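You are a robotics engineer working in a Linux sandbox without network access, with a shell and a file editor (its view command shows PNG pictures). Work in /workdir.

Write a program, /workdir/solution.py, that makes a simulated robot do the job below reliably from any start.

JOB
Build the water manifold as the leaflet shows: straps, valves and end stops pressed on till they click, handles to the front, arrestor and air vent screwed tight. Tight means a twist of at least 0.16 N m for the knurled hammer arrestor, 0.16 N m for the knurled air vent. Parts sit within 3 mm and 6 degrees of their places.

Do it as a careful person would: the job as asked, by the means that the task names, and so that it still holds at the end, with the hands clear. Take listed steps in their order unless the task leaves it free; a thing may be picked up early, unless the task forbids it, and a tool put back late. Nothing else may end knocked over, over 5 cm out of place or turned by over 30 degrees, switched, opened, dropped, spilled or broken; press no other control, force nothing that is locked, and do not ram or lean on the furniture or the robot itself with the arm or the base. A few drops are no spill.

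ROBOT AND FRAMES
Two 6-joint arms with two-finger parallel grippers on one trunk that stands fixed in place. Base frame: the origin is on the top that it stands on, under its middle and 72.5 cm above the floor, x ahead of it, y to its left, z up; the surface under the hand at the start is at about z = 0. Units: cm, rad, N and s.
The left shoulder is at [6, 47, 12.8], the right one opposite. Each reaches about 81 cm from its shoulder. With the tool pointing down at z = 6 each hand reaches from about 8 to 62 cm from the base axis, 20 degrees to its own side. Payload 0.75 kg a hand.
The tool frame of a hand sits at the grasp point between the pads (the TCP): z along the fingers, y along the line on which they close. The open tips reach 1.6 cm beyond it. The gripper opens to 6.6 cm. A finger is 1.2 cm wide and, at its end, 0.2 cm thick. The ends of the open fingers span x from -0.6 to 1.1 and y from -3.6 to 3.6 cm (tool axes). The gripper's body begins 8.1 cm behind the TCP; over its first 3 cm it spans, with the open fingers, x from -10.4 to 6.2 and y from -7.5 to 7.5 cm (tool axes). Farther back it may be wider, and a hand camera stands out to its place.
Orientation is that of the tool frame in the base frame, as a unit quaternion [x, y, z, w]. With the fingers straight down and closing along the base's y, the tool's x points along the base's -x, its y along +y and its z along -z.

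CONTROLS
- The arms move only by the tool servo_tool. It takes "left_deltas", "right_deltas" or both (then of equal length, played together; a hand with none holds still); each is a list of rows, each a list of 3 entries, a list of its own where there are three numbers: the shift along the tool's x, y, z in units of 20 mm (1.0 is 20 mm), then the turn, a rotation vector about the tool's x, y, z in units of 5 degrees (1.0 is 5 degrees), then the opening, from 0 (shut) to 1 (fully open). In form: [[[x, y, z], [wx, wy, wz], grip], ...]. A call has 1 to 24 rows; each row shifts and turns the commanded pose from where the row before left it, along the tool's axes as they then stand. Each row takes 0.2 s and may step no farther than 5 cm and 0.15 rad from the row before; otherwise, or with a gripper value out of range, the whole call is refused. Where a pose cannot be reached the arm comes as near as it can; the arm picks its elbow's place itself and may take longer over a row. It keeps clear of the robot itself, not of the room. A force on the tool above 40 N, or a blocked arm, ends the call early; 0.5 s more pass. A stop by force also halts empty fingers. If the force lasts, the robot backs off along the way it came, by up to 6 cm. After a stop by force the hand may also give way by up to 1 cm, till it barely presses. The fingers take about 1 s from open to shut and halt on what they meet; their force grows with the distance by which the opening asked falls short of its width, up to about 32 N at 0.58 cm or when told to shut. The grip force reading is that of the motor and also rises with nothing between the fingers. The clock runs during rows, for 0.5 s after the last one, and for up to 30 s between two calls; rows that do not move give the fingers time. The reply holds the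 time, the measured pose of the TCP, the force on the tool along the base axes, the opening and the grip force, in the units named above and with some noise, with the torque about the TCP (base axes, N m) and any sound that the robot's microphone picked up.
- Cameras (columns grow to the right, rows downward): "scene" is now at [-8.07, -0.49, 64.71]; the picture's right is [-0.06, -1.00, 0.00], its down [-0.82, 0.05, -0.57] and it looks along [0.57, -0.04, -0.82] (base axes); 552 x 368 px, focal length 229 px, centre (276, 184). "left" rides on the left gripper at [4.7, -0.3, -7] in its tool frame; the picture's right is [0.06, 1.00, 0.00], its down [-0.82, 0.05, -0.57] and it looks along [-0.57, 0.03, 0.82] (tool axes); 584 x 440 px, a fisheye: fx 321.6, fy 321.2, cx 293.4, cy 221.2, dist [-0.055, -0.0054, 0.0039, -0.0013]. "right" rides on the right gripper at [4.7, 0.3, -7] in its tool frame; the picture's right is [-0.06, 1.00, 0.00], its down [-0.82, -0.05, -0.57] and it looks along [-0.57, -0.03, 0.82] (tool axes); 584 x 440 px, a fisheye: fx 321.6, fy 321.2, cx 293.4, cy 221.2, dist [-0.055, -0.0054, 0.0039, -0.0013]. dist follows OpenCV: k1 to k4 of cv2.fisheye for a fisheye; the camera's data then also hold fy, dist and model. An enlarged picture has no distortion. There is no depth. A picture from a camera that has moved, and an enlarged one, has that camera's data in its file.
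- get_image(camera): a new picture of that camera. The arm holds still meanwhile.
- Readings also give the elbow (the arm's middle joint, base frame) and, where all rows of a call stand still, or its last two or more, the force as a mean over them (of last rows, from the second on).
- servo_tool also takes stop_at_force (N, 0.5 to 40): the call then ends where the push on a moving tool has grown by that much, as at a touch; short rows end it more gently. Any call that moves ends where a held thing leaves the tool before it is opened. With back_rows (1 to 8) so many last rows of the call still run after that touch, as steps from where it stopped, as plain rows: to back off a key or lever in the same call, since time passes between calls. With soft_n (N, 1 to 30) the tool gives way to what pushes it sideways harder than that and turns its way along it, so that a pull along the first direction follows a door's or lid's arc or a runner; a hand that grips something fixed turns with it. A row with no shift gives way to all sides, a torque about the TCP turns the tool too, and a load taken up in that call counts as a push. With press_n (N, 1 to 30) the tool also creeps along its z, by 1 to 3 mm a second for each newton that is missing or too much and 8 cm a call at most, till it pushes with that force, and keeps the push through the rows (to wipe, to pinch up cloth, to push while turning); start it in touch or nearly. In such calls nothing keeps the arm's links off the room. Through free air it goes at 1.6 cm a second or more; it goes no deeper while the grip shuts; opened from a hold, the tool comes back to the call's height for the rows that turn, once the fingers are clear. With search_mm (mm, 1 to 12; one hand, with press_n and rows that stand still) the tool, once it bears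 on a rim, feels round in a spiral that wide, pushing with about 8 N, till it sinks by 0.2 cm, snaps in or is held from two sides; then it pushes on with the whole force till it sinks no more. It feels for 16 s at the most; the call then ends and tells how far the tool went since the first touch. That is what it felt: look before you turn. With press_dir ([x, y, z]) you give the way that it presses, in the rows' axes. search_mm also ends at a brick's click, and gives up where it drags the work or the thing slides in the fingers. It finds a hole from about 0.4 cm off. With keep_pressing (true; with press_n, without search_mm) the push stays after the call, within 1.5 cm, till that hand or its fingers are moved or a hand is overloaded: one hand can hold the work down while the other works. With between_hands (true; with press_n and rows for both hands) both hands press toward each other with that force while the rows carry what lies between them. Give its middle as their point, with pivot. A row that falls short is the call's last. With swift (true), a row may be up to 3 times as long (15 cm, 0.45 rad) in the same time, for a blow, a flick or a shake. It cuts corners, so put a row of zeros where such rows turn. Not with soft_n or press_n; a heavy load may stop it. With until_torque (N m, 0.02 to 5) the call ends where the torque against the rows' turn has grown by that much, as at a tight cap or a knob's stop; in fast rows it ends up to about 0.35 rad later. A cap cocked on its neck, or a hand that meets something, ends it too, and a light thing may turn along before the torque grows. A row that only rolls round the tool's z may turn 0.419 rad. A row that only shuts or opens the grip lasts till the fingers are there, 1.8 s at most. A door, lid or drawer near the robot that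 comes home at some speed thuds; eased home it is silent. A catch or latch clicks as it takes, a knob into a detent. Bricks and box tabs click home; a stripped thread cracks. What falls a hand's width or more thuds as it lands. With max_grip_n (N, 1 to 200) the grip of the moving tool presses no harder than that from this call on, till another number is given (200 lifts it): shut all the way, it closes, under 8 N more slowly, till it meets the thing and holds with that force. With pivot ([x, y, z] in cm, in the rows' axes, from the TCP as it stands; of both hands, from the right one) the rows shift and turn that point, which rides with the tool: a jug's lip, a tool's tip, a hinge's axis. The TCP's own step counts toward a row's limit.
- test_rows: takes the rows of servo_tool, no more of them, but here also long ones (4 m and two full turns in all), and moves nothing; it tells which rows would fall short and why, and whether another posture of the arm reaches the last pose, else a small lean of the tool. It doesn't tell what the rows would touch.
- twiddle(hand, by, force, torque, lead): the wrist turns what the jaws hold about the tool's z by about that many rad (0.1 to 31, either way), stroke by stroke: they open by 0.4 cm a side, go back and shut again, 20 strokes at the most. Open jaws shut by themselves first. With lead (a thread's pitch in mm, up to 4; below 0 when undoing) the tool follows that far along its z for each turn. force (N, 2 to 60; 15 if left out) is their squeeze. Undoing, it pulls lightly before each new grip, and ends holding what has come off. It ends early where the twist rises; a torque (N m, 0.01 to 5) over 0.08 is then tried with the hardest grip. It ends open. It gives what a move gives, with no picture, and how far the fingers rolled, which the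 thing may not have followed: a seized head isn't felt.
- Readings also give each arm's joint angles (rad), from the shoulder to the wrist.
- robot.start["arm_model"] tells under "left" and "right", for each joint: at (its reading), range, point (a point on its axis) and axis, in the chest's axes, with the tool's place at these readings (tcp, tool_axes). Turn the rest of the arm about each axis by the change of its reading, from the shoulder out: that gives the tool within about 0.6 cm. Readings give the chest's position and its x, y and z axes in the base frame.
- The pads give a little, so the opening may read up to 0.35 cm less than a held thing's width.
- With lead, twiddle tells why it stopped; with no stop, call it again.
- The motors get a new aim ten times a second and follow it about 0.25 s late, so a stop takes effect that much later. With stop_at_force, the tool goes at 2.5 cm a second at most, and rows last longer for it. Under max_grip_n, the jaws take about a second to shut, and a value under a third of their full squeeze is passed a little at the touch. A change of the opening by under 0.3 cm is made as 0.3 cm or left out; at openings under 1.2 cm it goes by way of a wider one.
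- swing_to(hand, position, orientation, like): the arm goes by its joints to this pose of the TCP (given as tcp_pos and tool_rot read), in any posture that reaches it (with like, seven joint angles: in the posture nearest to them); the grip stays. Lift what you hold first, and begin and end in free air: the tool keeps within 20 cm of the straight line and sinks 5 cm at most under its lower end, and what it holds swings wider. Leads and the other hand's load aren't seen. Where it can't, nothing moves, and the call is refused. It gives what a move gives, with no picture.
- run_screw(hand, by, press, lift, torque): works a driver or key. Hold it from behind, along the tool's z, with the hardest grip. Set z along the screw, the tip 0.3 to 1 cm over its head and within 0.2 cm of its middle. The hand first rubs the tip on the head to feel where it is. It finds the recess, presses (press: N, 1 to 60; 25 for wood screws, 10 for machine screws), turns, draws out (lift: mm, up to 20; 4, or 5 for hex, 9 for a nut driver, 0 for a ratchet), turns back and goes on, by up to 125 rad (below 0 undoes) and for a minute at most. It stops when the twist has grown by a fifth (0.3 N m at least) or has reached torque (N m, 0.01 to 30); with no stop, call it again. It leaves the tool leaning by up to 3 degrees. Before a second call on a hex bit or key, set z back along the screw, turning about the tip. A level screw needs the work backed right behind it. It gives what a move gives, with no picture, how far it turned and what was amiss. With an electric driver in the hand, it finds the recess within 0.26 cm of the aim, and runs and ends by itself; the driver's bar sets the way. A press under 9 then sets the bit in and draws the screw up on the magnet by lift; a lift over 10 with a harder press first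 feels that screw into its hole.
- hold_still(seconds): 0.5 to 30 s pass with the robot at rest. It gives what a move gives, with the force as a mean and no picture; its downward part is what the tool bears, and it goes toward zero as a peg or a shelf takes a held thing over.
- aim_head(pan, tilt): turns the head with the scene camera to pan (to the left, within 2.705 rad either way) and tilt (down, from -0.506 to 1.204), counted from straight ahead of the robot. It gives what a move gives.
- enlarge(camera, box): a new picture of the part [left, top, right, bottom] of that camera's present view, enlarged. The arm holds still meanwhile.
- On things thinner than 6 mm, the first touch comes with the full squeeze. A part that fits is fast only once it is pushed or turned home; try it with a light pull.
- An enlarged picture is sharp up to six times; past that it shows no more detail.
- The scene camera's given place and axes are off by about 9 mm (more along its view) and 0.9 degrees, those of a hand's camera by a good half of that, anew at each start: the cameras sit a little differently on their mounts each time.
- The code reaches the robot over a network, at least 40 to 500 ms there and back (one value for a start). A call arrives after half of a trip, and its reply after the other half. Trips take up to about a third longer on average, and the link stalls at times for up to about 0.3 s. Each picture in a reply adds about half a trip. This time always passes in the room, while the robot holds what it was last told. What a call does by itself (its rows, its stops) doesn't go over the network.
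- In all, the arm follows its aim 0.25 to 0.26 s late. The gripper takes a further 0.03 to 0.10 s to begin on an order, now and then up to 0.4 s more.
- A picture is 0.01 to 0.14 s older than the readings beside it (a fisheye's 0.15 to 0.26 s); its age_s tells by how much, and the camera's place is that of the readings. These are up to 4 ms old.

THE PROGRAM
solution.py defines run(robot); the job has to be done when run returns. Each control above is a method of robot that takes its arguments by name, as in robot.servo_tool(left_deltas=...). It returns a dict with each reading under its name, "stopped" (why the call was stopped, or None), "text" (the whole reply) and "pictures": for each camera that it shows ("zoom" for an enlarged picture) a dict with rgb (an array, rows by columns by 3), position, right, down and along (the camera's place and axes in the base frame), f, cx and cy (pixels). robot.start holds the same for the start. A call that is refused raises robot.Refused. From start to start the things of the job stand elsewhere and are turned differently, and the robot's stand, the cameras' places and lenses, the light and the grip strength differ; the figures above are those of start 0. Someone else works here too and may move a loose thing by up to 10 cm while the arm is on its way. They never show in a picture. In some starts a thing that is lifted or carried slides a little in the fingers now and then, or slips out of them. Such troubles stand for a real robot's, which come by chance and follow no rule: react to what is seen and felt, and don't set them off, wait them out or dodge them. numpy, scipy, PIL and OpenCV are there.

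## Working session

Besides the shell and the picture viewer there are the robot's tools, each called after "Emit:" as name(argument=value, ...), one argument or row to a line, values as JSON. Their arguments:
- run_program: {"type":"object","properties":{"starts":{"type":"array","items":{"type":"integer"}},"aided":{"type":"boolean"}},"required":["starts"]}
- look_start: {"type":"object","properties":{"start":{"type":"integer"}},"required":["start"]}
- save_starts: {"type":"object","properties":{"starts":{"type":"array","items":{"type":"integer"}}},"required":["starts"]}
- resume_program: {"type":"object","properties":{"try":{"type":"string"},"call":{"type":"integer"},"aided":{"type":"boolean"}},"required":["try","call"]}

Start 0 reads:
t: 0.0
left_tcp_pos: [33.44, 11.23, 21.57]
left_tool_rot: [0.003, 1.0, 0.009, -0.007]
left_wrist_force: [-0.2, -0.4, 0.0]
left_ft_torque: [0.01, -0.02, 0.0]
left_width: 6.6
left_gripper_force: 0.0
left_joint angles: [0.916, 0.34, 0.0, 1.148, 0.002, 1.676, 0.909]
left_elbow: [15.48, 34.61, 39.09]
right_tcp_pos: [31.87, -15.14, 27.44]
right_tool_rot: [-0.003, 1.0, -0.008, -0.007]
right_wrist_force: [-0.3, -0.3, 0.0]
right_ft_torque: [-0.02, 0.02, 0.0]
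right_width: 6.6
right_gripper_force: 0.1
right_joint angles: [0.888, 0.215, 0.0, 1.136, 0.002, 1.813, 0.881]
right_elbow: [13.71, -37.49, 40.91]
chest position: [0.0, -0.0, 12.8]
chest axes: [[1.0, 0.0, 0.0], [0.0, 1.0, 0.0], [0.0, 0.0, 1.0]]
head pan, tilt: [-0.061, 0.96]
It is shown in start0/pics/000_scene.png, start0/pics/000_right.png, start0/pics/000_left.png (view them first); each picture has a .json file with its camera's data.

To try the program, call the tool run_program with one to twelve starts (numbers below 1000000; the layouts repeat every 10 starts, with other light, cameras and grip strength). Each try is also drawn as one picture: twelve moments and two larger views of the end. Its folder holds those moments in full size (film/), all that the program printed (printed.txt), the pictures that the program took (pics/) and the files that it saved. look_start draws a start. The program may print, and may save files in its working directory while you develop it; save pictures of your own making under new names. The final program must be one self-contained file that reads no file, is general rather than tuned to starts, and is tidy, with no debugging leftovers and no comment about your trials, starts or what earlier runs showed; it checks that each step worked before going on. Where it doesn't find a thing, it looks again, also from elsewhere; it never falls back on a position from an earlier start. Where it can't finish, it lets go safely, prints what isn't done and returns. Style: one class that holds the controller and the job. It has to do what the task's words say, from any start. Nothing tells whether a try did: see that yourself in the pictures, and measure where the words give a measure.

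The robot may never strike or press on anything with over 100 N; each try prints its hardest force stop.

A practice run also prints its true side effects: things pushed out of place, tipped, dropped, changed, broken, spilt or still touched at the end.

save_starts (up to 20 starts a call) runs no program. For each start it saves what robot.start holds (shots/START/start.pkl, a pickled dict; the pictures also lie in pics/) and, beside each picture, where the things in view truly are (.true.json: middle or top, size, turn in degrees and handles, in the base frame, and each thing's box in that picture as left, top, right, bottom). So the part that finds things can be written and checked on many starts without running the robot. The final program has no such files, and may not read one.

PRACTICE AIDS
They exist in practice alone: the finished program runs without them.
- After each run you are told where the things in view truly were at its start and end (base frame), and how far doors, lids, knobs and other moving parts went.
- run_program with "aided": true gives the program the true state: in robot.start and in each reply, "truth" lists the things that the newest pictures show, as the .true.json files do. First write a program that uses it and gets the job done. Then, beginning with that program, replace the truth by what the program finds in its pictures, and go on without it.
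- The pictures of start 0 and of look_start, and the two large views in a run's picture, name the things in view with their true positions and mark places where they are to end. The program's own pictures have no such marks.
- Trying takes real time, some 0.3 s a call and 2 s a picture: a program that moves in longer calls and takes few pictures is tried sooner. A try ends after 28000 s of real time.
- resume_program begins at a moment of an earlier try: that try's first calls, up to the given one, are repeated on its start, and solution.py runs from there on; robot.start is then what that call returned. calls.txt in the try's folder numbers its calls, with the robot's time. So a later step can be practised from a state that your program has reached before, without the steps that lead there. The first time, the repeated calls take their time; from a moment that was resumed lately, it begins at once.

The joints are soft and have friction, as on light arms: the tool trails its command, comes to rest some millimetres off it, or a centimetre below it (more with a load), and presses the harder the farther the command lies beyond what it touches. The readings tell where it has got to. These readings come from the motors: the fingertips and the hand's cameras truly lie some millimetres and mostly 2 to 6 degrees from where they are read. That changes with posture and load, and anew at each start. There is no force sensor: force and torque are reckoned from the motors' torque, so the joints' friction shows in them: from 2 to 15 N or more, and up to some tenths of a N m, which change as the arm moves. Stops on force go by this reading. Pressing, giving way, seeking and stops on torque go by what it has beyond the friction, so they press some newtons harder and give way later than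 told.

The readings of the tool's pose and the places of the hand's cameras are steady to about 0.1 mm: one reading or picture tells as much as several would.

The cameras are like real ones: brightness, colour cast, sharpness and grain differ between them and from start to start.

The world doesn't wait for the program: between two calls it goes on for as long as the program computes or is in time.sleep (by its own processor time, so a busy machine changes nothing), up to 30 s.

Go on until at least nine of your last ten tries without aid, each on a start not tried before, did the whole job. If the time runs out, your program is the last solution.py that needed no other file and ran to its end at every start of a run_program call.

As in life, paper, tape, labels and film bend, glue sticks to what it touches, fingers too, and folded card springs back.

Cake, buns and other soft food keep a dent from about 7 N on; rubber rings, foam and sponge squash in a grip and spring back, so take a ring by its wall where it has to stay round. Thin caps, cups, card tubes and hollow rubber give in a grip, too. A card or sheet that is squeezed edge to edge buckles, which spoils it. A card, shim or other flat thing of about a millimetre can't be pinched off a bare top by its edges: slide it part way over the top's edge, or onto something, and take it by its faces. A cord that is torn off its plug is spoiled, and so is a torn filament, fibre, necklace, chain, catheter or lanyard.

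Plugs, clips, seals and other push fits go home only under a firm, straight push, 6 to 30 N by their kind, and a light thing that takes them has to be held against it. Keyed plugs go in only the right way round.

```bash
cd /workdir; ls -laR . | head -50; cat start0/pics/*.json | head -150; nproc; free -g; python3 -V; pip list 2>/dev/null
```

```text
.:
total 16
drwxr-xr-x  4 agent agent 4096 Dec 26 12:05 .
drwxr-xr-x 22 root  root  4096 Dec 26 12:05 ..
drwxr-xr-x  2 agent agent 4096 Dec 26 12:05 pics
drwxr-xr-x  3 agent agent 4096 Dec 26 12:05 start0

./pics:
total 8
drwxr-xr-x 2 agent agent 4096 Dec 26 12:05 .
drwxr-xr-x 4 agent agent 4096 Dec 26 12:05 ..

./start0:
total 12
drwxr-xr-x 3 agent agent 4096 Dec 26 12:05 .
drwxr-xr-x 4 agent agent 4096 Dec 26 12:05 ..
drwxr-xr-x 2 agent agent 4096 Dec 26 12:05 pics

./start0/pics:
total 1028
drwxr-xr-x 2 agent agent   4096 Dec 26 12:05 .
drwxr-xr-x 3 agent agent   4096 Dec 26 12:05 ..
-rw-r--r-- 1 agent agent    271 Jan  1  1970 000_left.json
-rw-r--r-- 1 agent agent 373188 Jan  1  1970 000_left.png
-rw-r--r-- 1 agent agent    274 Jan  1  1970 000_right.json
-rw-r--r-- 1 agent agent 316997 Jan  1  1970 000_right.png
-rw-r--r-- 1 agent agent    196 Jan  1  1970 000_scene.json
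-rw-r--r-- 1 agent agent 332886 Jan  1  1970 000_scene.png
{"position": [28.79, 10.82, 28.59], "right": [-0.0554, 0.9984, 0.0175], "down": [0.8244, 0.0358, 0.5649], "along": [0.5633, 0.0457, -0.825], "f": 321.6, "cx": 293.4, "cy": 221.2, "fy": 321.2, "dist": [-0.055, -0.0054, 0.0039, -0.0013], "model": "fisheye", "age_s": 0.206}{"position": [27.15, -14.74, 34.41], "right": [0.0527, 0.9984, -0.0173], "down": [0.8244, -0.0338, 0.565], "along": [0.5636, -0.0442, -0.8249], "f": 321.6, "cx": 293.4, "cy": 221.2, "fy": 321.2, "dist": [-0.055, -0.0054, 0.0039, -0.0013], "model": "fisheye", "age_s": 0.182}{"position": [-8.07, -0.49, 64.71], "right": [-0.0613, -0.9981, 0.0], "down": [-0.8175, 0.0502, -0.5737], "along": [0.5726, -0.0351, -0.8191], "f": 229.2, "cx": 276.0, "cy": 184.0, "age_s": 0.044}2
               total        used        free      shared  buff/cache   available
Mem:               3           0           3           0           0           3
Swap:              0           0           0
Python 3.13.15
```

View /workdir/start0/pics/000_scene.png

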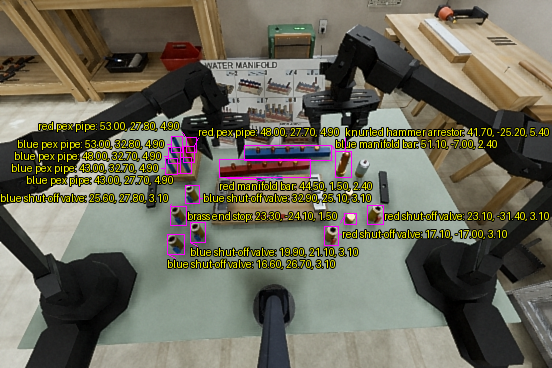

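View /workdir/start0/pics/000_right.png

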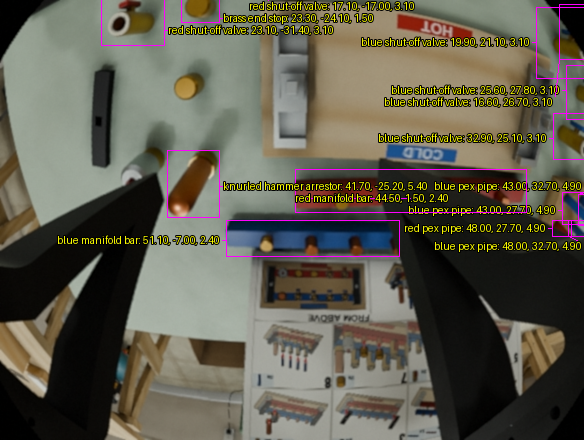

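View /workdir/start0/pics/000_left.png

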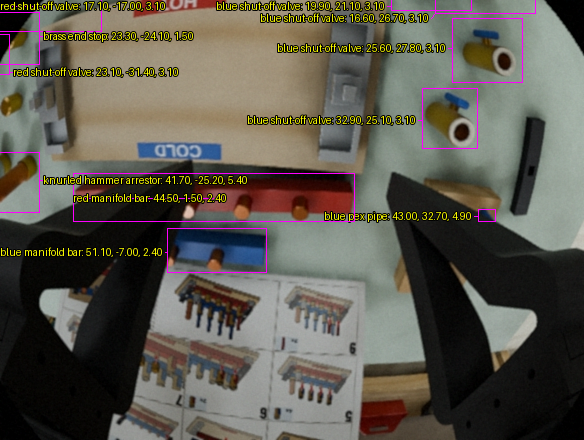

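Emit:
save_starts(
  starts=[0,1,2,3,4,5,6,7,8,9],
)

```text
shots/0: start.pkl, pics/000_scene.true.json, pics/000_right.true.json, pics/000_left.true.json
shots/1: start.pkl, pics/000_scene.true.json, pics/000_right.true.json, pics/000_left.true.json
shots/2: start.pkl, pics/000_scene.true.json, pics/000_right.true.json, pics/000_left.true.json
shots/3: start.pkl, pics/000_scene.true.json, pics/000_right.true.json, pics/000_left.true.json
shots/4: start.pkl, pics/000_scene.true.json, pics/000_right.true.json, pics/000_left.true.json
shots/5: start.pkl, pics/000_scene.true.json, pics/000_right.true.json, pics/000_left.true.json
shots/6: start.pkl, pics/000_scene.true.json, pics/000_right.true.json, pics/000_left.true.json
shots/7: start.pkl, pics/000_scene.true.json, pics/000_right.true.json, pics/000_left.true.json
shots/8: start.pkl, pics/000_scene.true.json, pics/000_right.true.json, pics/000_left.true.json
shots/9: start.pkl, pics/000_scene.true.json, pics/000_right.true.json, pics/000_left.true.json
```

```bash
cd /workdir; ls -R shots/0; python3 -c "
import pickle,pprint,json
s=pickle.load(open('shots/0/start.pkl','rb'))
for k,v in s.items():
    if k=='pictures':
        for c,p in v.items(): print(c,{a:(b if a!='rgb' else b.shape) for a,b in p.items()})
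    else: print(k,':',v)
"; cat shots/0/pics/000_scene.true.json; python3 -c "
import numpy,scipy,cv2,PIL;print(numpy.__version__,scipy.__version__,cv2.__version__,PIL.__version__)"; python3 -c "import torch" ; python3 -c "import matplotlib"; python3 -c "import sklearn"; python3 -c "import numba"; which gcc g++ cc clang
```

```text
shots/0:
pics
start.pkl

shots/0/pics:
000_left.json
000_left.png
000_left.true.json
000_right.json
000_right.png
000_right.true.json
000_scene.json
000_scene.png
000_scene.true.json
stopped : None
text : t: 0.0
left_tcp_pos: [33.44, 11.23, 21.57]
left_tool_rot: [0.003, 1.0, 0.009, -0.007]
left_wrist_force: [-0.2, -0.4, 0.0]
left_ft_torque: [0.01, -0.02, 0.0]
left_width: 6.6
left_gripper_force: 0.0
left_joint angles: [0.916, 0.34, 0.0, 1.148, 0.002, 1.676, 0.909]
left_elbow: [15.48, 34.61, 39.09]
right_tcp_pos: [31.87, -15.14, 27.44]
right_tool_rot: [-0.003, 1.0, -0.008, -0.007]
right_wrist_force: [-0.3, -0.3, 0.0]
right_ft_torque: [-0.02, 0.02, 0.0]
right_width: 6.6
right_gripper_force: 0.1
right_joint angles: [0.888, 0.215, 0.0, 1.136, 0.002, 1.813, 0.881]
right_elbow: [13.71, -37.49, 40.91]
chest position: [0.0, -0.0, 12.8]
chest axes: [[1.0, 0.0, 0.0], [0.0, 1.0, 0.0], [0.0, 0.0, 1.0]]
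head pan, tilt: [-0.061, 0.96]
t : 0.0
left_tcp_pos : [33.44, 11.23, 21.57]
left_tool_rot : [0.003, 1.0, 0.009, -0.007]
left_wrist_force : [-0.2, -0.4, 0.0]
left_ft_torque : [0.01, -0.02, 0.0]
left_width : 6.6
left_gripper_force : 0.0
left_joint angles : [0.916, 0.34, 0.0, 1.148, 0.002, 1.676, 0.909]
left_elbow : [15.48, 34.61, 39.09]
right_tcp_pos : [31.87, -15.14, 27.44]
right_tool_rot : [-0.003, 1.0, -0.008, -0.007]
right_wrist_force : [-0.3, -0.3, 0.0]
right_ft_torque : [-0.02, 0.02, 0.0]
right_width : 6.6
right_gripper_force : 0.1
right_joint angles : [0.888, 0.215, 0.0, 1.136, 0.002, 1.813, 0.881]
right_elbow : [13.71, -37.49, 40.91]
chest position : [0.0, -0.0, 12.8]
chest axes : [[1.0, 0.0, 0.0], [0.0, 1.0, 0.0], [0.0, 0.0, 1.0]]
head pan, tilt : [-0.061, 0.96]
scene {'position': array([-8.07, -0.49, 64.71]), 'right': array([-0.0613, -0.9981,  0.    ]), 'down': array([-0.8175,  0.0502, -0.5737]), 'along': array([ 0.5726, -0.0351, -0.8191]), 'f': 229.2, 'cx': 276.0, 'cy': 184.0, 'age_s': 0.044, 'rgb': (368, 552, 3)}
right {'position': array([ 27.15, -14.74,  34.41]), 'right': array([ 0.0527,  0.9984, -0.0173]), 'down': array([ 0.8244, -0.0338,  0.565 ]), 'along': array([ 0.5636, -0.0442, -0.8249]), 'f': 321.6, 'cx': 293.4, 'cy': 221.2, 'fy': 321.2, 'dist': array([-0.055 , -0.0054,  0.0039, -0.0013]), 'model': 'fisheye', 'age_s': 0.182, 'rgb': (440, 584, 3)}
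left {'position': array([28.79, 10.82, 28.59]), 'right': array([-0.0554,  0.9984,  0.0175]), 'down': array([0.8244, 0.0358, 0.5649]), 'along': array([ 0.5633,  0.0457, -0.825 ]), 'f': 321.6, 'cx': 293.4, 'cy': 221.2, 'fy': 321.2, 'dist': array([-0.055 , -0.0054,  0.0039, -0.0013]), 'model': 'fisheye', 'age_s': 0.206, 'rgb': (440, 584, 3)}
arm_model : {'left': {'at': [0.91595, 0.34034, 0.0, 1.1493, 0.00105, 1.67517, 0.91001], 'range': [[-3.05433, 3.05433], [-1.81514, 1.22173], [0.0, 0.0], [0.03491, 3.10669], [-3.05433, 3.05433], [-1.8326, 2.19911], [-3.05433, 3.05433]], 'point': [[6.0, 47.0, -4.8], [6.0, 47.0, 0.0], [6.0, 47.0, 0.0], [15.52, 34.6, 26.3], [27.66, 18.79, 27.92], [33.73, 10.89, 28.73], [33.57, 11.07, 18.26]], 'axis': [[0.0, 0.0, -1.0], [0.7932, 0.609, 0.0], [0.0, 0.0, 0.0], [0.7932, 0.609, 0.0], [-0.607, 0.7906, -0.0811], [0.7932, 0.6089, -0.001], [0.0149, -0.0178, 0.9997]], 'slides': [False, False, False, False, False, False, False], 'tcp': [33.44, 11.24, 8.76], 'tool_axes': [[-0.9999, 0.0052, 0.0142], [0.0055, 0.9998, 0.0177], [-0.0141, 0.0178, -0.9997]]}, 'right': {'at': [0.8882, 0.21433, 0.0, 1.13586, 0.00157, 1.81322, 0.88174], 'range': [[-3.05433, 3.05433], [-1.81514, 1.22173], [0.0, 0.0], [0.03491, 3.10669], [-3.05433, 3.05433], [-1.8326, 2.19911], [-3.05433, 3.05433]], 'point': [[6.0, -47.0, -4.8], [6.0, -47.0, 0.0], [6.0, -47.0, 0.0], [13.69, -37.54, 28.05], [26.01, -22.39, 32.43], [32.16, -14.82, 34.62], [32.0, -14.99, 24.15]], 'axis': [[0.0, 0.0, 1.0], [-0.7759, 0.6308, 0.0], [0.0, 0.0, 0.0], [-0.7759, 0.6308, 0.0], [0.6155, 0.7571, 0.2189], [-0.7761, 0.6306, 0.0016], [-0.0149, -0.0158, -0.9998]], 'slides': [False, False, False, False, False, False, False], 'tcp': [31.87, -15.14, 14.65], 'tool_axes': [[-0.9999, -0.0058, 0.0142], [-0.0061, 0.9999,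 -0.0157], [-0.0141, -0.0158, -0.9998]]}}
{"time_s": 0.0, "things": [{"name": "blue manifold bar", "centre": [51.1, -7.0, 2.4], "size": [32.0, 2.6, 4.8], "yaw": -90.0, "tilt": 0, "foot_top_z": [0.0, 4.8], "box": [244, 145, 331, 160]}, {"name": "blue pex pipe", "centre": [43.0, 32.7, 4.9], "size": [1.6, 1.6, 9.0], "yaw": -90.0, "tilt": 0, "foot_top_z": [0.4, 9.4], "box": [165, 158, 177, 174]}, {"name": "blue pex pipe", "centre": [48.0, 32.7, 4.9], "size": [1.6, 1.6, 9.0], "yaw": -90.0, "tilt": 0, "foot_top_z": [0.4, 9.4], "box": [168, 147, 180, 163]}, {"name": "blue pex pipe", "centre": [53.0, 32.8, 4.9], "size": [1.6, 1.6, 9.0], "yaw": -90.0, "tilt": 0, "foot_top_z": [0.4, 9.4], "box": [171, 136, 182, 152]}, {"name": "blue pex pipe", "centre": [43.0, 27.7, 4.9], "size": [1.6, 1.6, 9.0], "yaw": -90.0, "tilt": 0, "foot_top_z": [0.4, 9.4], "box": [180, 157, 191, 173]}, {"name": "red manifold bar", "centre": [44.5, 1.5, 2.4], "size": [32.0, 2.6, 4.8], "yaw": -87.0, "tilt": 0, "foot_top_z": [0.0, 4.8], "box": [219, 159, 310, 177]}, {"name": "red pex pipe", "centre": [48.0, 27.7, 4.9], "size": [1.6, 1.6, 9.0], "yaw": -90.0, "tilt": 0, "foot_top_z": [0.4, 9.4], "box": [183, 146, 194, 162]}, {"name": "red pex pipe", "centre": [53.0, 27.8, 4.9], "size": [1.6, 1.6, 9.0], "yaw": -90.0, "tilt": 0, "foot_top_z": [0.4, 9.4], "box": [186, 137, 196, 152]}, {"name": "blue shut-off valve", "centre": [19.9, 21.1, 3.1], "size": [2.7, 4.0, 6.2], "yaw": -82.0, "tilt": 0, "foot_top_z": [0.0, 6.2], "box": [190, 222, 205, 242]}, {"name": "blue shut-off valve", "centre": [25.6, 27.8, 3.1], "size": [2.7, 4.0, 6.2], "yaw": -75.0, "tilt": 0, "foot_top_z": [0.0, 6.2], "box": [170, 206, 186, 225]}, {"name": "blue shut-off valve", "centre": [16.6, 26.7, 3.1], "size": [2.7, 4.0, 6.2], "yaw": -68.0, "tilt":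 0, "foot_top_z": [0.0, 6.2], "box": [167, 234, 184, 254]}, {"name": "blue shut-off valve", "centre": [32.9, 25.1, 3.1], "size": [2.7, 4.0, 6.2], "yaw": -98.0, "tilt": 0, "foot_top_z": [0.0, 6.2], "box": [185, 185, 199, 203]}, {"name": "knurled hammer arrestor", "centre": [41.7, -25.2, 5.4], "size": [3.2, 3.2, 10.7], "yaw": -74.0, "tilt": 0, "foot_top_z": [0.0, 10.7], "box": [335, 151, 351, 177]}, {"name": "red shut-off valve", "centre": [17.1, -17.0, 3.1], "size": [2.7, 4.0, 6.2], "yaw": -81.0, "tilt": 0, "foot_top_z": [0.0, 6.2], "box": [324, 226, 338, 245]}, {"name": "red shut-off valve", "centre": [23.1, -31.4, 3.1], "size": [2.7, 4.0, 6.2], "yaw": -83.0, "tilt": 0, "foot_top_z": [0.0, 6.2], "box": [367, 205, 383, 224]}, {"name": "brass end stop", "centre": [23.3, -24.1, 1.5], "size": [2.7, 2.7, 3.0], "yaw": -93.0, "tilt": 0, "foot_top_z": [0.0, 3.0], "box": [344, 213, 356, 224]}]}2.3.5 1.16.1 4.12.0 12.3.0Traceback (most recent call last):
  File "<string>", line 1, in <module>
    import torch
ModuleNotFoundError: No module named 'torch'
Traceback (most recent call last):
  File "<string>", line 1, in <module>
    import matplotlib
ModuleNotFoundError: No module named 'matplotlib'
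Traceback (most recent call last):
  File "<string>", line 1, in <module>
    import sklearn
ModuleNotFoundError: No module named 'sklearn'
Traceback (most recent call last):
  File "<string>", line 1, in <module>
    import numba
ModuleNotFoundError: No module named 'numba'
which: no gcc in (/usr/local/sbin:/usr/local/bin:/usr/sbin:/usr/bin:/sbin:/bin)
which: no g++ in (/usr/local/sbin:/usr/local/bin:/usr/sbin:/usr/bin:/sbin:/bin)
which: no cc in (/usr/local/sbin:/usr/local/bin:/usr/sbin:/usr/bin:/sbin:/bin)
which: no clang in (/usr/local/sbin:/usr/local/bin:/usr/sbin:/usr/bin:/sbin:/bin)
```

```bash
cd /workdir; python3 -c "
import pickle,json,cv2,numpy as np
ims=[]
for i in range(10):
    s=pickle.load(open(f'shots/{i}/start.pkl','rb'))
    print(i,s['left_tcp_pos'],s['right_tcp_pos'],s['head pan, tilt'],s['pictures']['scene']['position'],s['pictures']['scene']['f'],s['pictures']['left']['f'],s['arm_model']['left']['point'][0],s['arm_model']['right']['point'][0])
    th={}
    for c in ['scene','left','right']:
        for t in json.load(open(f'shots/{i}/pics/000_{c}.true.json'))['things']:
            th[(t['name'],tuple(t['centre']))]=t
    for k in sorted(th): 
        t=th[k]; print('   ',{a:b for a,b in t.items() if a!='box'}.values())
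    ims.append(cv2.resize(s['pictures']['scene']['rgb'][40:300,100:450,::-1],None,fx=1.8,fy=1.8,interpolation=cv2.INTER_CUBIC))
cv2.imwrite('/tmp/a.png',np.vstack([np.hstack(ims[0:3]),np.hstack(ims[3:6]),np.hstack(ims[6:9])]))
" | sed 's/dict_values//' | head -130
```

```text
0 [33.44, 11.23, 21.57] [31.87, -15.14, 27.44] [-0.061, 0.96] [-8.07 -0.49 64.71] 229.2 321.6 [6.0, 47.0, -4.8] [6.0, -47.0, -4.8]
    (['blue manifold bar', [51.1, -7.0, 2.4], [32.0, 2.6, 4.8], -90.0, 0, [0.0, 4.8]])
    (['blue pex pipe', [43.0, 27.7, 4.9], [1.6, 1.6, 9.0], -90.0, 0, [0.4, 9.4]])
    (['blue pex pipe', [43.0, 32.7, 4.9], [1.6, 1.6, 9.0], -90.0, 0, [0.4, 9.4]])
    (['blue pex pipe', [48.0, 32.7, 4.9], [1.6, 1.6, 9.0], -90.0, 0, [0.4, 9.4]])
    (['blue pex pipe', [53.0, 32.8, 4.9], [1.6, 1.6, 9.0], -90.0, 0, [0.4, 9.4]])
    (['blue shut-off valve', [16.6, 26.7, 3.1], [2.7, 4.0, 6.2], -68.0, 0, [0.0, 6.2]])
    (['blue shut-off valve', [19.9, 21.1, 3.1], [2.7, 4.0, 6.2], -82.0, 0, [0.0, 6.2]])
    (['blue shut-off valve', [25.6, 27.8, 3.1], [2.7, 4.0, 6.2], -75.0, 0, [0.0, 6.2]])
    (['blue shut-off valve', [32.9, 25.1, 3.1], [2.7, 4.0, 6.2], -98.0, 0, [0.0, 6.2]])
    (['brass end stop', [23.3, -24.1, 1.5], [2.7, 2.7, 3.0], -93.0, 0, [0.0, 3.0]])
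    (['knurled hammer arrestor', [41.7, -25.2, 5.4], [3.2, 3.2, 10.7], -74.0, 0, [0.0, 10.7]])
    (['red manifold bar', [44.5, 1.5, 2.4], [32.0, 2.6, 4.8], -87.0, 0, [0.0, 4.8]])
    (['red pex pipe', [48.0, 27.7, 4.9], [1.6, 1.6, 9.0], -90.0, 0, [0.4, 9.4]])
    (['red pex pipe', [53.0, 27.8, 4.9], [1.6, 1.6, 9.0], -90.0, 0, [0.4, 9.4]])
    (['red shut-off valve', [17.1, -17.0, 3.1], [2.7, 4.0, 6.2], -81.0, 0, [0.0, 6.2]])
    (['red shut-off valve', [23.1, -31.4, 3.1], [2.7, 4.0, 6.2], -83.0, 0, [0.0, 6.2]])
1 [34.13, 8.83, 24.05] [30.4, -18.04, 24.23] [-0.105, 1.042] [-8.7  -0.78 64.08] 255.5 321.6 [6.0, 47.0, -4.8] [6.0, -47.0, -4.8]
    (['blue manifold bar', [44.9, 0.4, 2.4], [32.0, 2.6, 4.8], -89.0, 0, [0.0, 4.8]])
    (['blue pex pipe', [35.4, 25.9, 4.9], [1.6, 1.6, 9.0], -86.0, 0, [0.4, 9.4]])
    (['blue pex pipe', [35.8, 20.9, 4.9], [1.6, 1.6, 9.0], -86.0, 0, [0.4, 9.4]])
    (['blue pex pipe', [40.4, 26.2, 4.9], [1.6, 1.6, 9.0], -86.0, 0, [0.4, 9.4]])
    (['blue pex pipe', [45.4, 26.6, 4.9], [1.6, 1.6, 9.0], -86.0, 0, [0.4, 9.4]])
    (['blue shut-off valve', [11.7, 15.8, 3.1], [2.7, 4.0, 6.2], -120.0, 0, [0.0, 6.2]])
    (['blue shut-off valve', [15.3, 27.4, 1.2], [2.7, 4.0, 6.2], -42.0, 90, [-0.7, 3.0]])
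    (['blue shut-off valve', [19.3, 19.9, 3.1], [2.7, 4.0, 6.2], -101.0, 0, [0.0, 6.2]])
    (['blue shut-off valve', [25.6, 21.9, 3.1], [2.7, 4.0, 6.2], -106.0, 0, [0.0, 6.2]])
    (['brass end stop', [30.7, -28.8, 1.5], [2.7, 2.7, 3.0], -61.0, 0, [0.0, 3.0]])
    (['knurled hammer arrestor', [43.3, -27.6, 5.4], [3.2, 3.2, 10.7], -72.0, 0, [0.0, 10.7]])
    (['red manifold bar', [39.7, -5.2, 2.4], [32.0, 2.6, 4.8], -89.0, 0, [0.0, 4.8]])
    (['red pex pipe', [40.8, 21.3, 4.9], [1.6, 1.6, 9.0], -86.0, 0, [0.4, 9.4]])
    (['red pex pipe', [45.8, 21.6, 4.9], [1.6, 1.6, 9.0], -86.0, 0, [0.4, 9.4]])
    (['red shut-off valve', [10.9, -25.4, 3.1], [2.7, 4.0, 6.2], -63.0, 0, [0.0, 6.2]])
    (['red shut-off valve', [23.0, -28.3, 3.1], [2.7, 4.0, 6.2], -67.0, 0, [0.0, 6.2]])
2 [33.07, 12.4, 21.63] [30.65, -17.57, 25.3] [-0.161, 1.056] [-8.86 -1.16 63.98] 224.0 321.6 [6.0, 47.0, -4.8] [6.0, -47.0, -4.8]
    (['blue manifold bar', [43.4, -6.2, 2.4], [32.0, 2.6, 4.8], -92.0, 0, [0.0, 4.8]])
    (['blue pex pipe', [40.0, 22.7, 4.9], [1.6, 1.6, 9.0], -95.0, 0, [0.4, 9.4]])
    (['blue pex pipe', [40.4, 27.6, 4.9], [1.6, 1.6, 9.0], -95.0, 0, [0.4, 9.4]])
    (['blue pex pipe', [45.4, 27.2, 4.9], [1.6, 1.6, 9.0], -95.0, 0, [0.4, 9.4]])
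    (['blue pex pipe', [50.4, 26.7, 4.9], [1.6, 1.6, 9.0], -95.0, 0, [0.4, 9.4]])
    (['blue shut-off valve', [10.6, 18.6, 1.2], [2.7, 4.0, 6.2], -75.0, 90, [-0.7, 3.0]])
    (['blue shut-off valve', [18.4, 18.1, 3.1], [2.7, 4.0, 6.2], -112.0, 0, [0.0, 6.2]])
    (['blue shut-off valve', [31.2, 20.3, 3.1], [2.7, 4.0, 6.2], -70.0, 0, [0.0, 6.2]])
    (['blue shut-off valve', [31.4, 26.3, 3.1], [2.7, 4.0, 6.2], -52.0, 0, [0.0, 6.2]])
    (['brass end stop', [25.3, -28.3, 1.5], [2.7, 2.7, 3.0], -86.0, 0, [0.0, 3.0]])
    (['knurled hammer arrestor', [45.0, -26.3, 5.4], [3.2, 3.2, 10.7], -87.0, 0, [0.0, 10.7]])
    (['red manifold bar', [8.6, -11.5, 2.4], [32.0, 2.6, 4.8], -92.0, 0, [0.0, 4.8]])
    (['red pex pipe', [44.9, 22.2, 4.9], [1.6, 1.6, 9.0], -95.0, 0, [0.4, 9.4]])
    (['red pex pipe', [49.9, 21.7, 4.9], [1.6, 1.6, 9.0], -95.0, 0, [0.4, 9.4]])
    (['red shut-off valve', [14.5, -24.5, 3.1], [2.7, 4.0, 6.2], -62.0, 0, [0.0, 6.2]])
    (['red shut-off valve', [22.6, -35.4, 3.1], [2.7, 4.0, 6.2], -106.0, 0, [0.0, 6.2]])
3 [34.16, 8.79, 21.46] [32.92, -25.7, 27.16] [-0.073, 1.056] [-8.79 -0.53 63.98] 241.9 321.6 [6.0, 47.0, -4.8] [6.0, -47.0, -4.8]
    (['blue manifold bar', [45.4, -4.6, 2.4], [32.0, 2.6, 4.8], -88.0, 0, [0.0, 4.8]])
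    (['blue pex pipe', [42.3, 26.5, 4.9], [1.6, 1.6, 9.0], -88.0, 0, [0.4, 9.4]])
    (['blue pex pipe', [42.5, 21.5, 4.9], [1.6, 1.6, 9.0], -88.0, 0, [0.4, 9.4]])
    (['blue pex pipe', [47.3, 26.7, 4.9], [1.6, 1.6, 9.0], -88.0, 0, [0.4, 9.4]])
    (['blue pex pipe', [52.3, 26.8, 4.9], [1.6, 1.6, 9.0], -88.0, 0, [0.4, 9.4]])
    (['blue shut-off valve', [11.3, 19.2, 1.2], [2.7, 4.0, 6.2], -27.0, 90, [-0.7, 3.0]])
    (['blue shut-off valve', [14.1, 6.1, 3.1], [2.7, 4.0, 6.2], -90.0, 0, [0.0, 6.2]])
    (['blue shut-off valve', [20.6, 26.5, 3.1], [2.7, 4.0, 6.2], -66.0, 0, [0.0, 6.2]])
    (['blue shut-off valve', [33.0, 20.0, 3.1], [2.7, 4.0, 6.2], -114.0, 0, [0.0, 6.2]])
    (['brass end stop', [40.0, -28.2, 1.5], [2.7, 2.7, 3.0], -78.0, 0, [0.0, 3.0]])
    (['knurled hammer arrestor', [34.4, -26.4, 5.4], [3.2, 3.2, 10.7], -88.0, 0, [0.0, 10.7]])
    (['red manifold bar', [39.7, -3.2, 2.4], [32.0, 2.6, 4.8], -92.0, 0, [0.0, 4.8]])
    (['red pex pipe', [47.5, 21.7, 4.9], [1.6, 1.6, 9.0], -88.0, 0, [0.4, 9.4]])
    (['red pex pipe', [52.5, 21.8, 4.9], [1.6, 1.6, 9.0], -88.0, 0, [0.4, 9.4]])
    (['red shut-off valve', [7.4, -22.4, 3.1], [2.7, 4.0, 6.2], -65.0, 0, [0.0, 6.2]])
    (['red shut-off valve', [17.9, -35.5, 3.1], [2.7, 4.0, 6.2], -101.0, 0, [0.0, 6.2]])
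4 [34.32, 7.97, 21.45] [31.7, -27.24, 25.45] [-0.134, 1.077] [-8.99 -0.95 63.83] 256.2 321.6 [6.0, 47.0, -4.8] [6.0, -47.0, -4.8]
    (['blue manifold bar', [45.6, -8.8, 2.4], [32.0, 2.6, 4.8], -90.0, 0, [0.0, 4.8]])
    (['blue pex pipe', [36.4, 19.2, 4.9], [1.6, 1.6, 9.0], -93.0, 0, [0.4, 9.4]])
    (['blue pex pipe', [36.7, 24.2, 4.9], [1.6, 1.6, 9.0], -93.0, 0, [0.4, 9.4]])
    (['blue pex pipe', [41.7, 24.0, 4.9], [1.6, 1.6, 9.0], -93.0, 0, [0.4, 9.4]])
    (['blue pex pipe', [46.7, 23.7, 4.9], [1.6, 1.6, 9.0], -93.0, 0, [0.4, 9.4]])
    (['blue shut-off valve', [7.2, 31.1, 3.1], [2.7, 4.0, 6.2], -79.0, 0, [0.0, 6.2]])
    (['blue shut-off valve', [10.8, 14.7, 3.1], [2.7, 4.0, 6.2], -118.0, 0, [0.0, 6.2]])
    (['blue shut-off valve', [14.2, 22.3, 1.2], [2.7, 4.0, 6.2], -17.0, 90, [-0.7, 3.0]])
    (['blue shut-off valve', [23.2, 22.2, 3.1], [2.7, 4.0, 6.2], -116.0, 0, [0.0, 6.2]])
    (['brass end stop', [24.4, -28.2, 1.5], [2.7, 2.7, 3.0], -96.0, 0, [0.0, 3.0]])
    (['knurled hammer arrestor', [34.6, -28.0, 5.4], [3.2, 3.2, 10.7], -74.0, 0, [0.0, 10.7]])
    (['red manifold bar', [40.8, -6.1, 2.4], [32.0, 2.6, 4.8], -89.0, 0, [0.0, 4.8]])
    (['red pex pipe', [41.4, 19.0, 4.9], [1.6, 1.6, 9.0], -93.0, 0, [0.4, 9.4]])
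    (['red pex pipe', [46.4, 18.7, 4.9], [1.6, 1.6, 9.0], -93.0, 0, [0.4, 9.4]])
    (['red shut-off valve', [11.4, -30.7, 3.1], [2.7, 4.0, 6.2], -99.0, 0, [0.0, 6.2]])
    (['red shut-off valve', [12.0, -16.8, 3.1], [2.7, 4.0, 6.2], -110.0, 0, [0.0, 6.2]])
5 [33.99, 9.34, 21.52] [32.64, -13.11, 21.61] [0.188, 0.937] [-8.05  1.52 64.89] 243.6 321.6 [6.0, 47.0, -4.8] [6.0, -47.0, -4.8]
    (['blue manifold bar', [50.2, -4.1, 2.4], [32.0, 2.6, 4.8], -90.0, 0, [0.0, 4.8]])
    (['blue pex pipe', [43.5, 27.1, 4.9], [1.6, 1.6, 9.0], -96.0, 0, [0.4, 9.4]])
    (['blue pex pipe', [44.0, 32.1, 4.9], [1.6, 1.6, 9.0], -96.0, 0, [0.4, 9.4]])
    (['blue pex pipe', [49.0, 31.6, 4.9], [1.6, 1.6, 9.0], -96.0, 0, [0.4, 9.4]])
    (['blue pex pipe', [53.9, 31.0, 4.9], [1.6, 1.6, 9.0], -96.0, 0, [0.4, 9.4]])
    (['blue shut-off valve', [12.6, 29.6, 3.1], [2.7, 4.0, 6.2], -100.0, 0, [0.0, 6.2]])
    (['blue shut-off valve', [15.3, 15.9, 3.1], [2.7, 4.0, 6.2], -71.0, 0, [0.0, 6.2]])
    (['blue shut-off valve', [19.5, 27.1, 3.1], [2.7, 4.0, 6.2], -79.0, 0, [0.0, 6.2]])
    (['blue shut-off valve', [22.6, 22.0, 3.1], [2.7, 4.0, 6.2], -86.0, 0, [0.0, 6.2]])
    (['brass end stop', [26.1, -21.8, 1.5], [2.7, 2.7, 3.0], -83.0, 0, [0.0, 3.0]])
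    (['knurled hammer arrestor', [44.8, -23.3, 5.4], [3.2, 3.2, 10.7], -95.0, 0, [0.0, 10.7]])
    (['red manifold bar', [44.8, 0.3, 2.4], [32.0, 2.6, 4.8], -90.0, 0, [0.0, 4.8]])
    (['red pex pipe', [48.4, 26.6, 4.9], [1.6, 1.6, 9.0], -96.0, 0, [0.4, 9.4]])
    (['red pex pipe', [53.4, 26.1, 4.9], [1.6, 1.6, 9.0], -96.0, 0, [0.4, 9.4]])
    (['red shut-off valve', [19.3, -16.9, 3.1], [2.7, 4.0, 6.2], -91.0, 0, [0.0, 6.2]])
    (['red shut-off valve', [27.3, -31.1, 3.1], [2.7, 4.0, 6.2], -51.0, 0, [0.0, 6.2]])
6 [34.82, 5.54, 21.46] [36.12, -20.84, 21.65] [-0.162, 1.086] [-9.09 -1.14 63.77] 245.3 321.6 [6.0, 47.0, -4.8] [6.0, -47.0, -4.8]
    (['blue manifold bar', [46.8, -13.0, 2.4], [32.0, 2.6, 4.8], 93.0, 0, [0.0, 4.8]])
    (['blue pex pipe', [38.9, 26.8, 4.9], [1.6, 1.6, 9.0], -87.0, 0, [0.4, 9.4]])
    (['blue pex pipe', [39.1, 21.8, 4.9], [1.6, 1.6, 9.0], -87.0, 0, [0.4, 9.4]])
    (['blue pex pipe', [43.9, 27.0, 4.9], [1.6, 1.6, 9.0], -87.0, 0, [0.4, 9.4]])
    (['blue pex pipe', [48.9, 27.3, 4.9], [1.6, 1.6, 9.0], -87.0, 0, [0.4, 9.4]])
    (['blue shut-off valve', [7.6, 23.1, 3.1], [2.7, 4.0, 6.2], -58.0, 0, [0.0, 6.2]])
    (['blue shut-off valve', [13.1, 14.6, 3.1], [2.7, 4.0, 6.2], -69.0, 0, [0.0, 6.2]])
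    (['blue shut-off valve', [20.9, 18.1, 1.2], [2.7, 4.0, 6.2], -57.0, 90, [-0.7, 3.0]])
    (['blue shut-off valve', [30.2, 17.3, 3.1], [2.7, 4.0, 6.2], -97.0, 0, [0.0, 6.2]])
    (['brass end stop', [27.6, -27.6, 1.5], [2.7, 2.7, 3.0], -82.0, 0, [0.0, 3.0]])
    (['knurled hammer arrestor', [40.6, -27.0, 5.4], [3.2, 3.2, 10.7], -73.0, 0, [0.0, 10.7]])
    (['red manifold bar', [40.6, -7.0, 2.4], [32.0, 2.6, 4.8], -93.0, 0, [0.0, 4.8]])
    (['red pex pipe', [44.1, 22.0, 4.9], [1.6, 1.6, 9.0], -87.0, 0, [0.4, 9.4]])
    (['red pex pipe', [49.1, 22.3, 4.9], [1.6, 1.6, 9.0], -87.0, 0, [0.4, 9.4]])
    (['red shut-off valve', [11.4, -19.1, 3.1], [2.7, 4.0, 6.2], -92.0, 0, [0.0, 6.2]])
    (['red shut-off valve', [18.7, -28.5, 3.1], [2.7, 4.0, 6.2], -127.0, 0, [0.0, 6.2]])
7 [34.95, 4.48, 21.47] [30.34, -28.71, 25.57] [-0.202, 1.129] [-9.48 -1.33 63.47] 224.5 321.6 [6.0, 47.0, -4.8] [6.0, -47.0, -4.8]
    (['blue manifold bar', [36.1, -4.3, 2.4], [32.0, 2.6, 4.8], -90.0, 0, [0.0, 4.8]])
    (['blue pex pipe', [24.4, 22.2, 4.9], [1.6, 1.6, 9.0], -83.0, 0, [0.4, 9.4]])
    (['blue pex pipe', [25.1, 17.2, 4.9], [1.6, 1.6, 9.0], -83.0, 0, [0.4, 9.4]])
    (['blue pex pipe', [29.4, 22.8, 4.9], [1.6, 1.6, 9.0], -83.0, 0, [0.4, 9.4]])
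    (['blue pex pipe', [34.4, 23.4, 4.9], [1.6, 1.6, 9.0], -83.0, 0, [0.4, 9.4]])
    (['blue shut-off valve', [2.3, 26.4, 3.1], [2.7, 4.0, 6.2], -86.0, 0, [0.0, 6.2]])
    (['blue shut-off valve', [7.2, 18.7, 3.1], [2.7, 4.0, 6.2], -81.0, 0, [0.0, 6.2]])
    (['blue shut-off valve', [13.5, 26.0, 3.1], [2.7, 4.0, 6.2], -122.0, 0, [0.0, 6.2]])
    (['blue shut-off valve', [17.8, 16.8, 3.1], [2.7, 4.0, 6.2], -91.0, 0, [0.0, 6.2]])
    (['brass end stop', [20.4, -26.3, 1.5], [2.7, 2.7, 3.0], -96.0, 0, [0.0, 3.0]])
```

View /tmp/a.png

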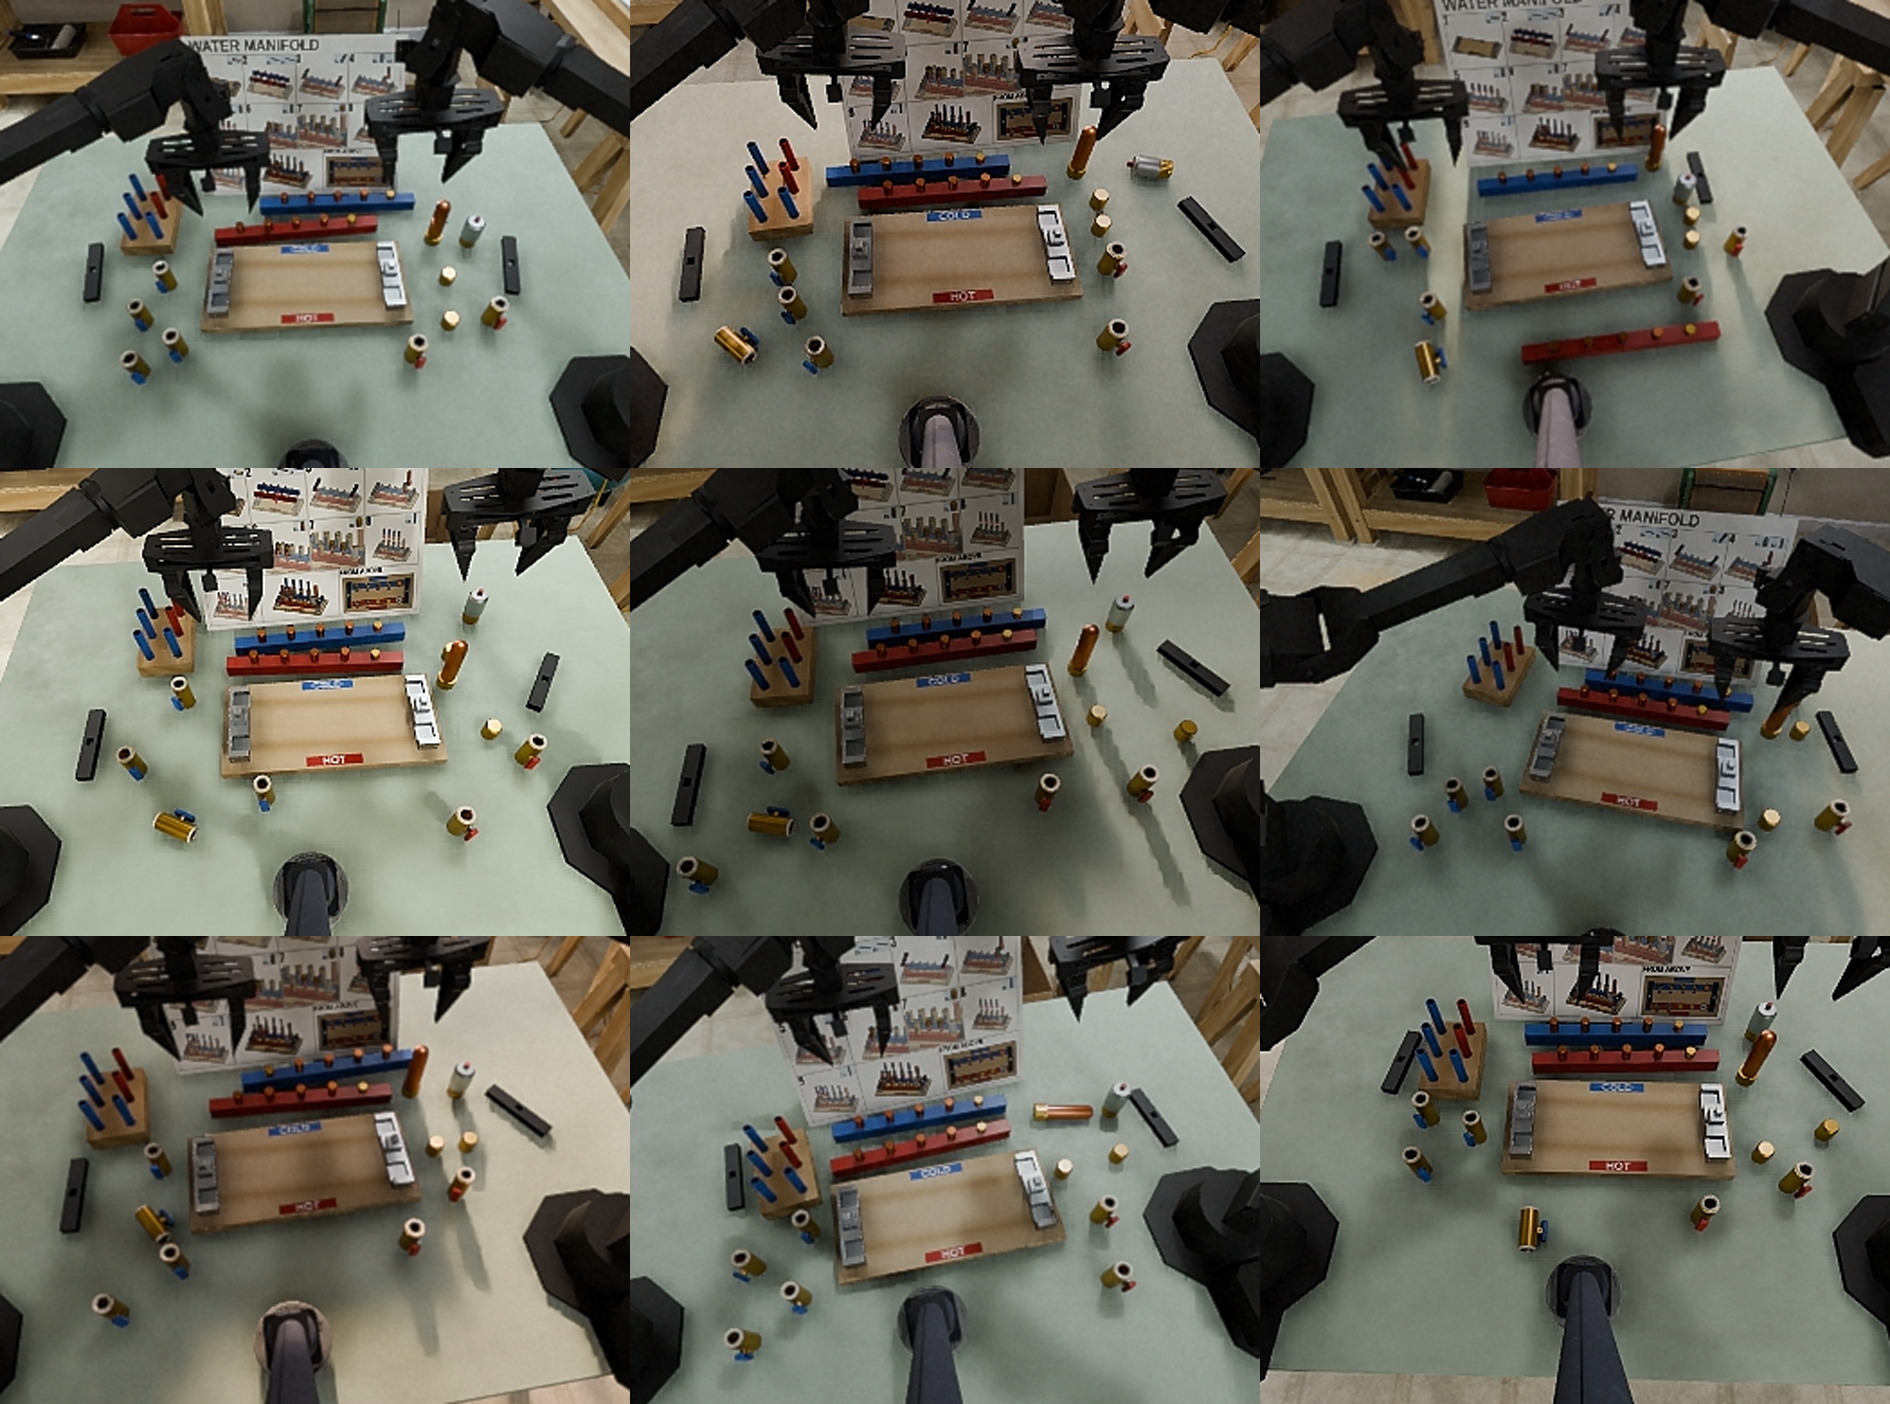

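```bash
cd /workdir; cat > solution.py <<'EOF'
import numpy as np, cv2, pickle
from scipy.spatial.transform import Rotation as Rot
def run(robot):
    s=robot.start
    r=robot.servo_tool(left_deltas=[[[0,1.5,-0.3],[0,0,0],1]]*12, right_deltas=[[[0,-1.0,-0.1],[0,0,0],1]]*12)
    print(r['text']); print(list(r.keys())); print(list(r['pictures']))
    r=robot.get_image(camera='scene'); print(r['text']); print(list(r['pictures']))
    for box in ([200,55,340,148],[200,55,280,108],[260,55,340,108],[200,98,280,151],[260,98,340,151],[150,130,242,191],[200,130,340,223],[310,140,402,201],[310,190,402,251],[140,190,232,261],[200,165,260,225],[290,165,350,225]):
        r=robot.enlarge(camera='scene',box=box); p=r['pictures']['zoom']; print(p['rgb'].shape,{k:v for k,v in p.items() if k!='rgb'})
    print(r['text'])
    print(r.get('truth'))
EOF
```

```text
(no output)
```

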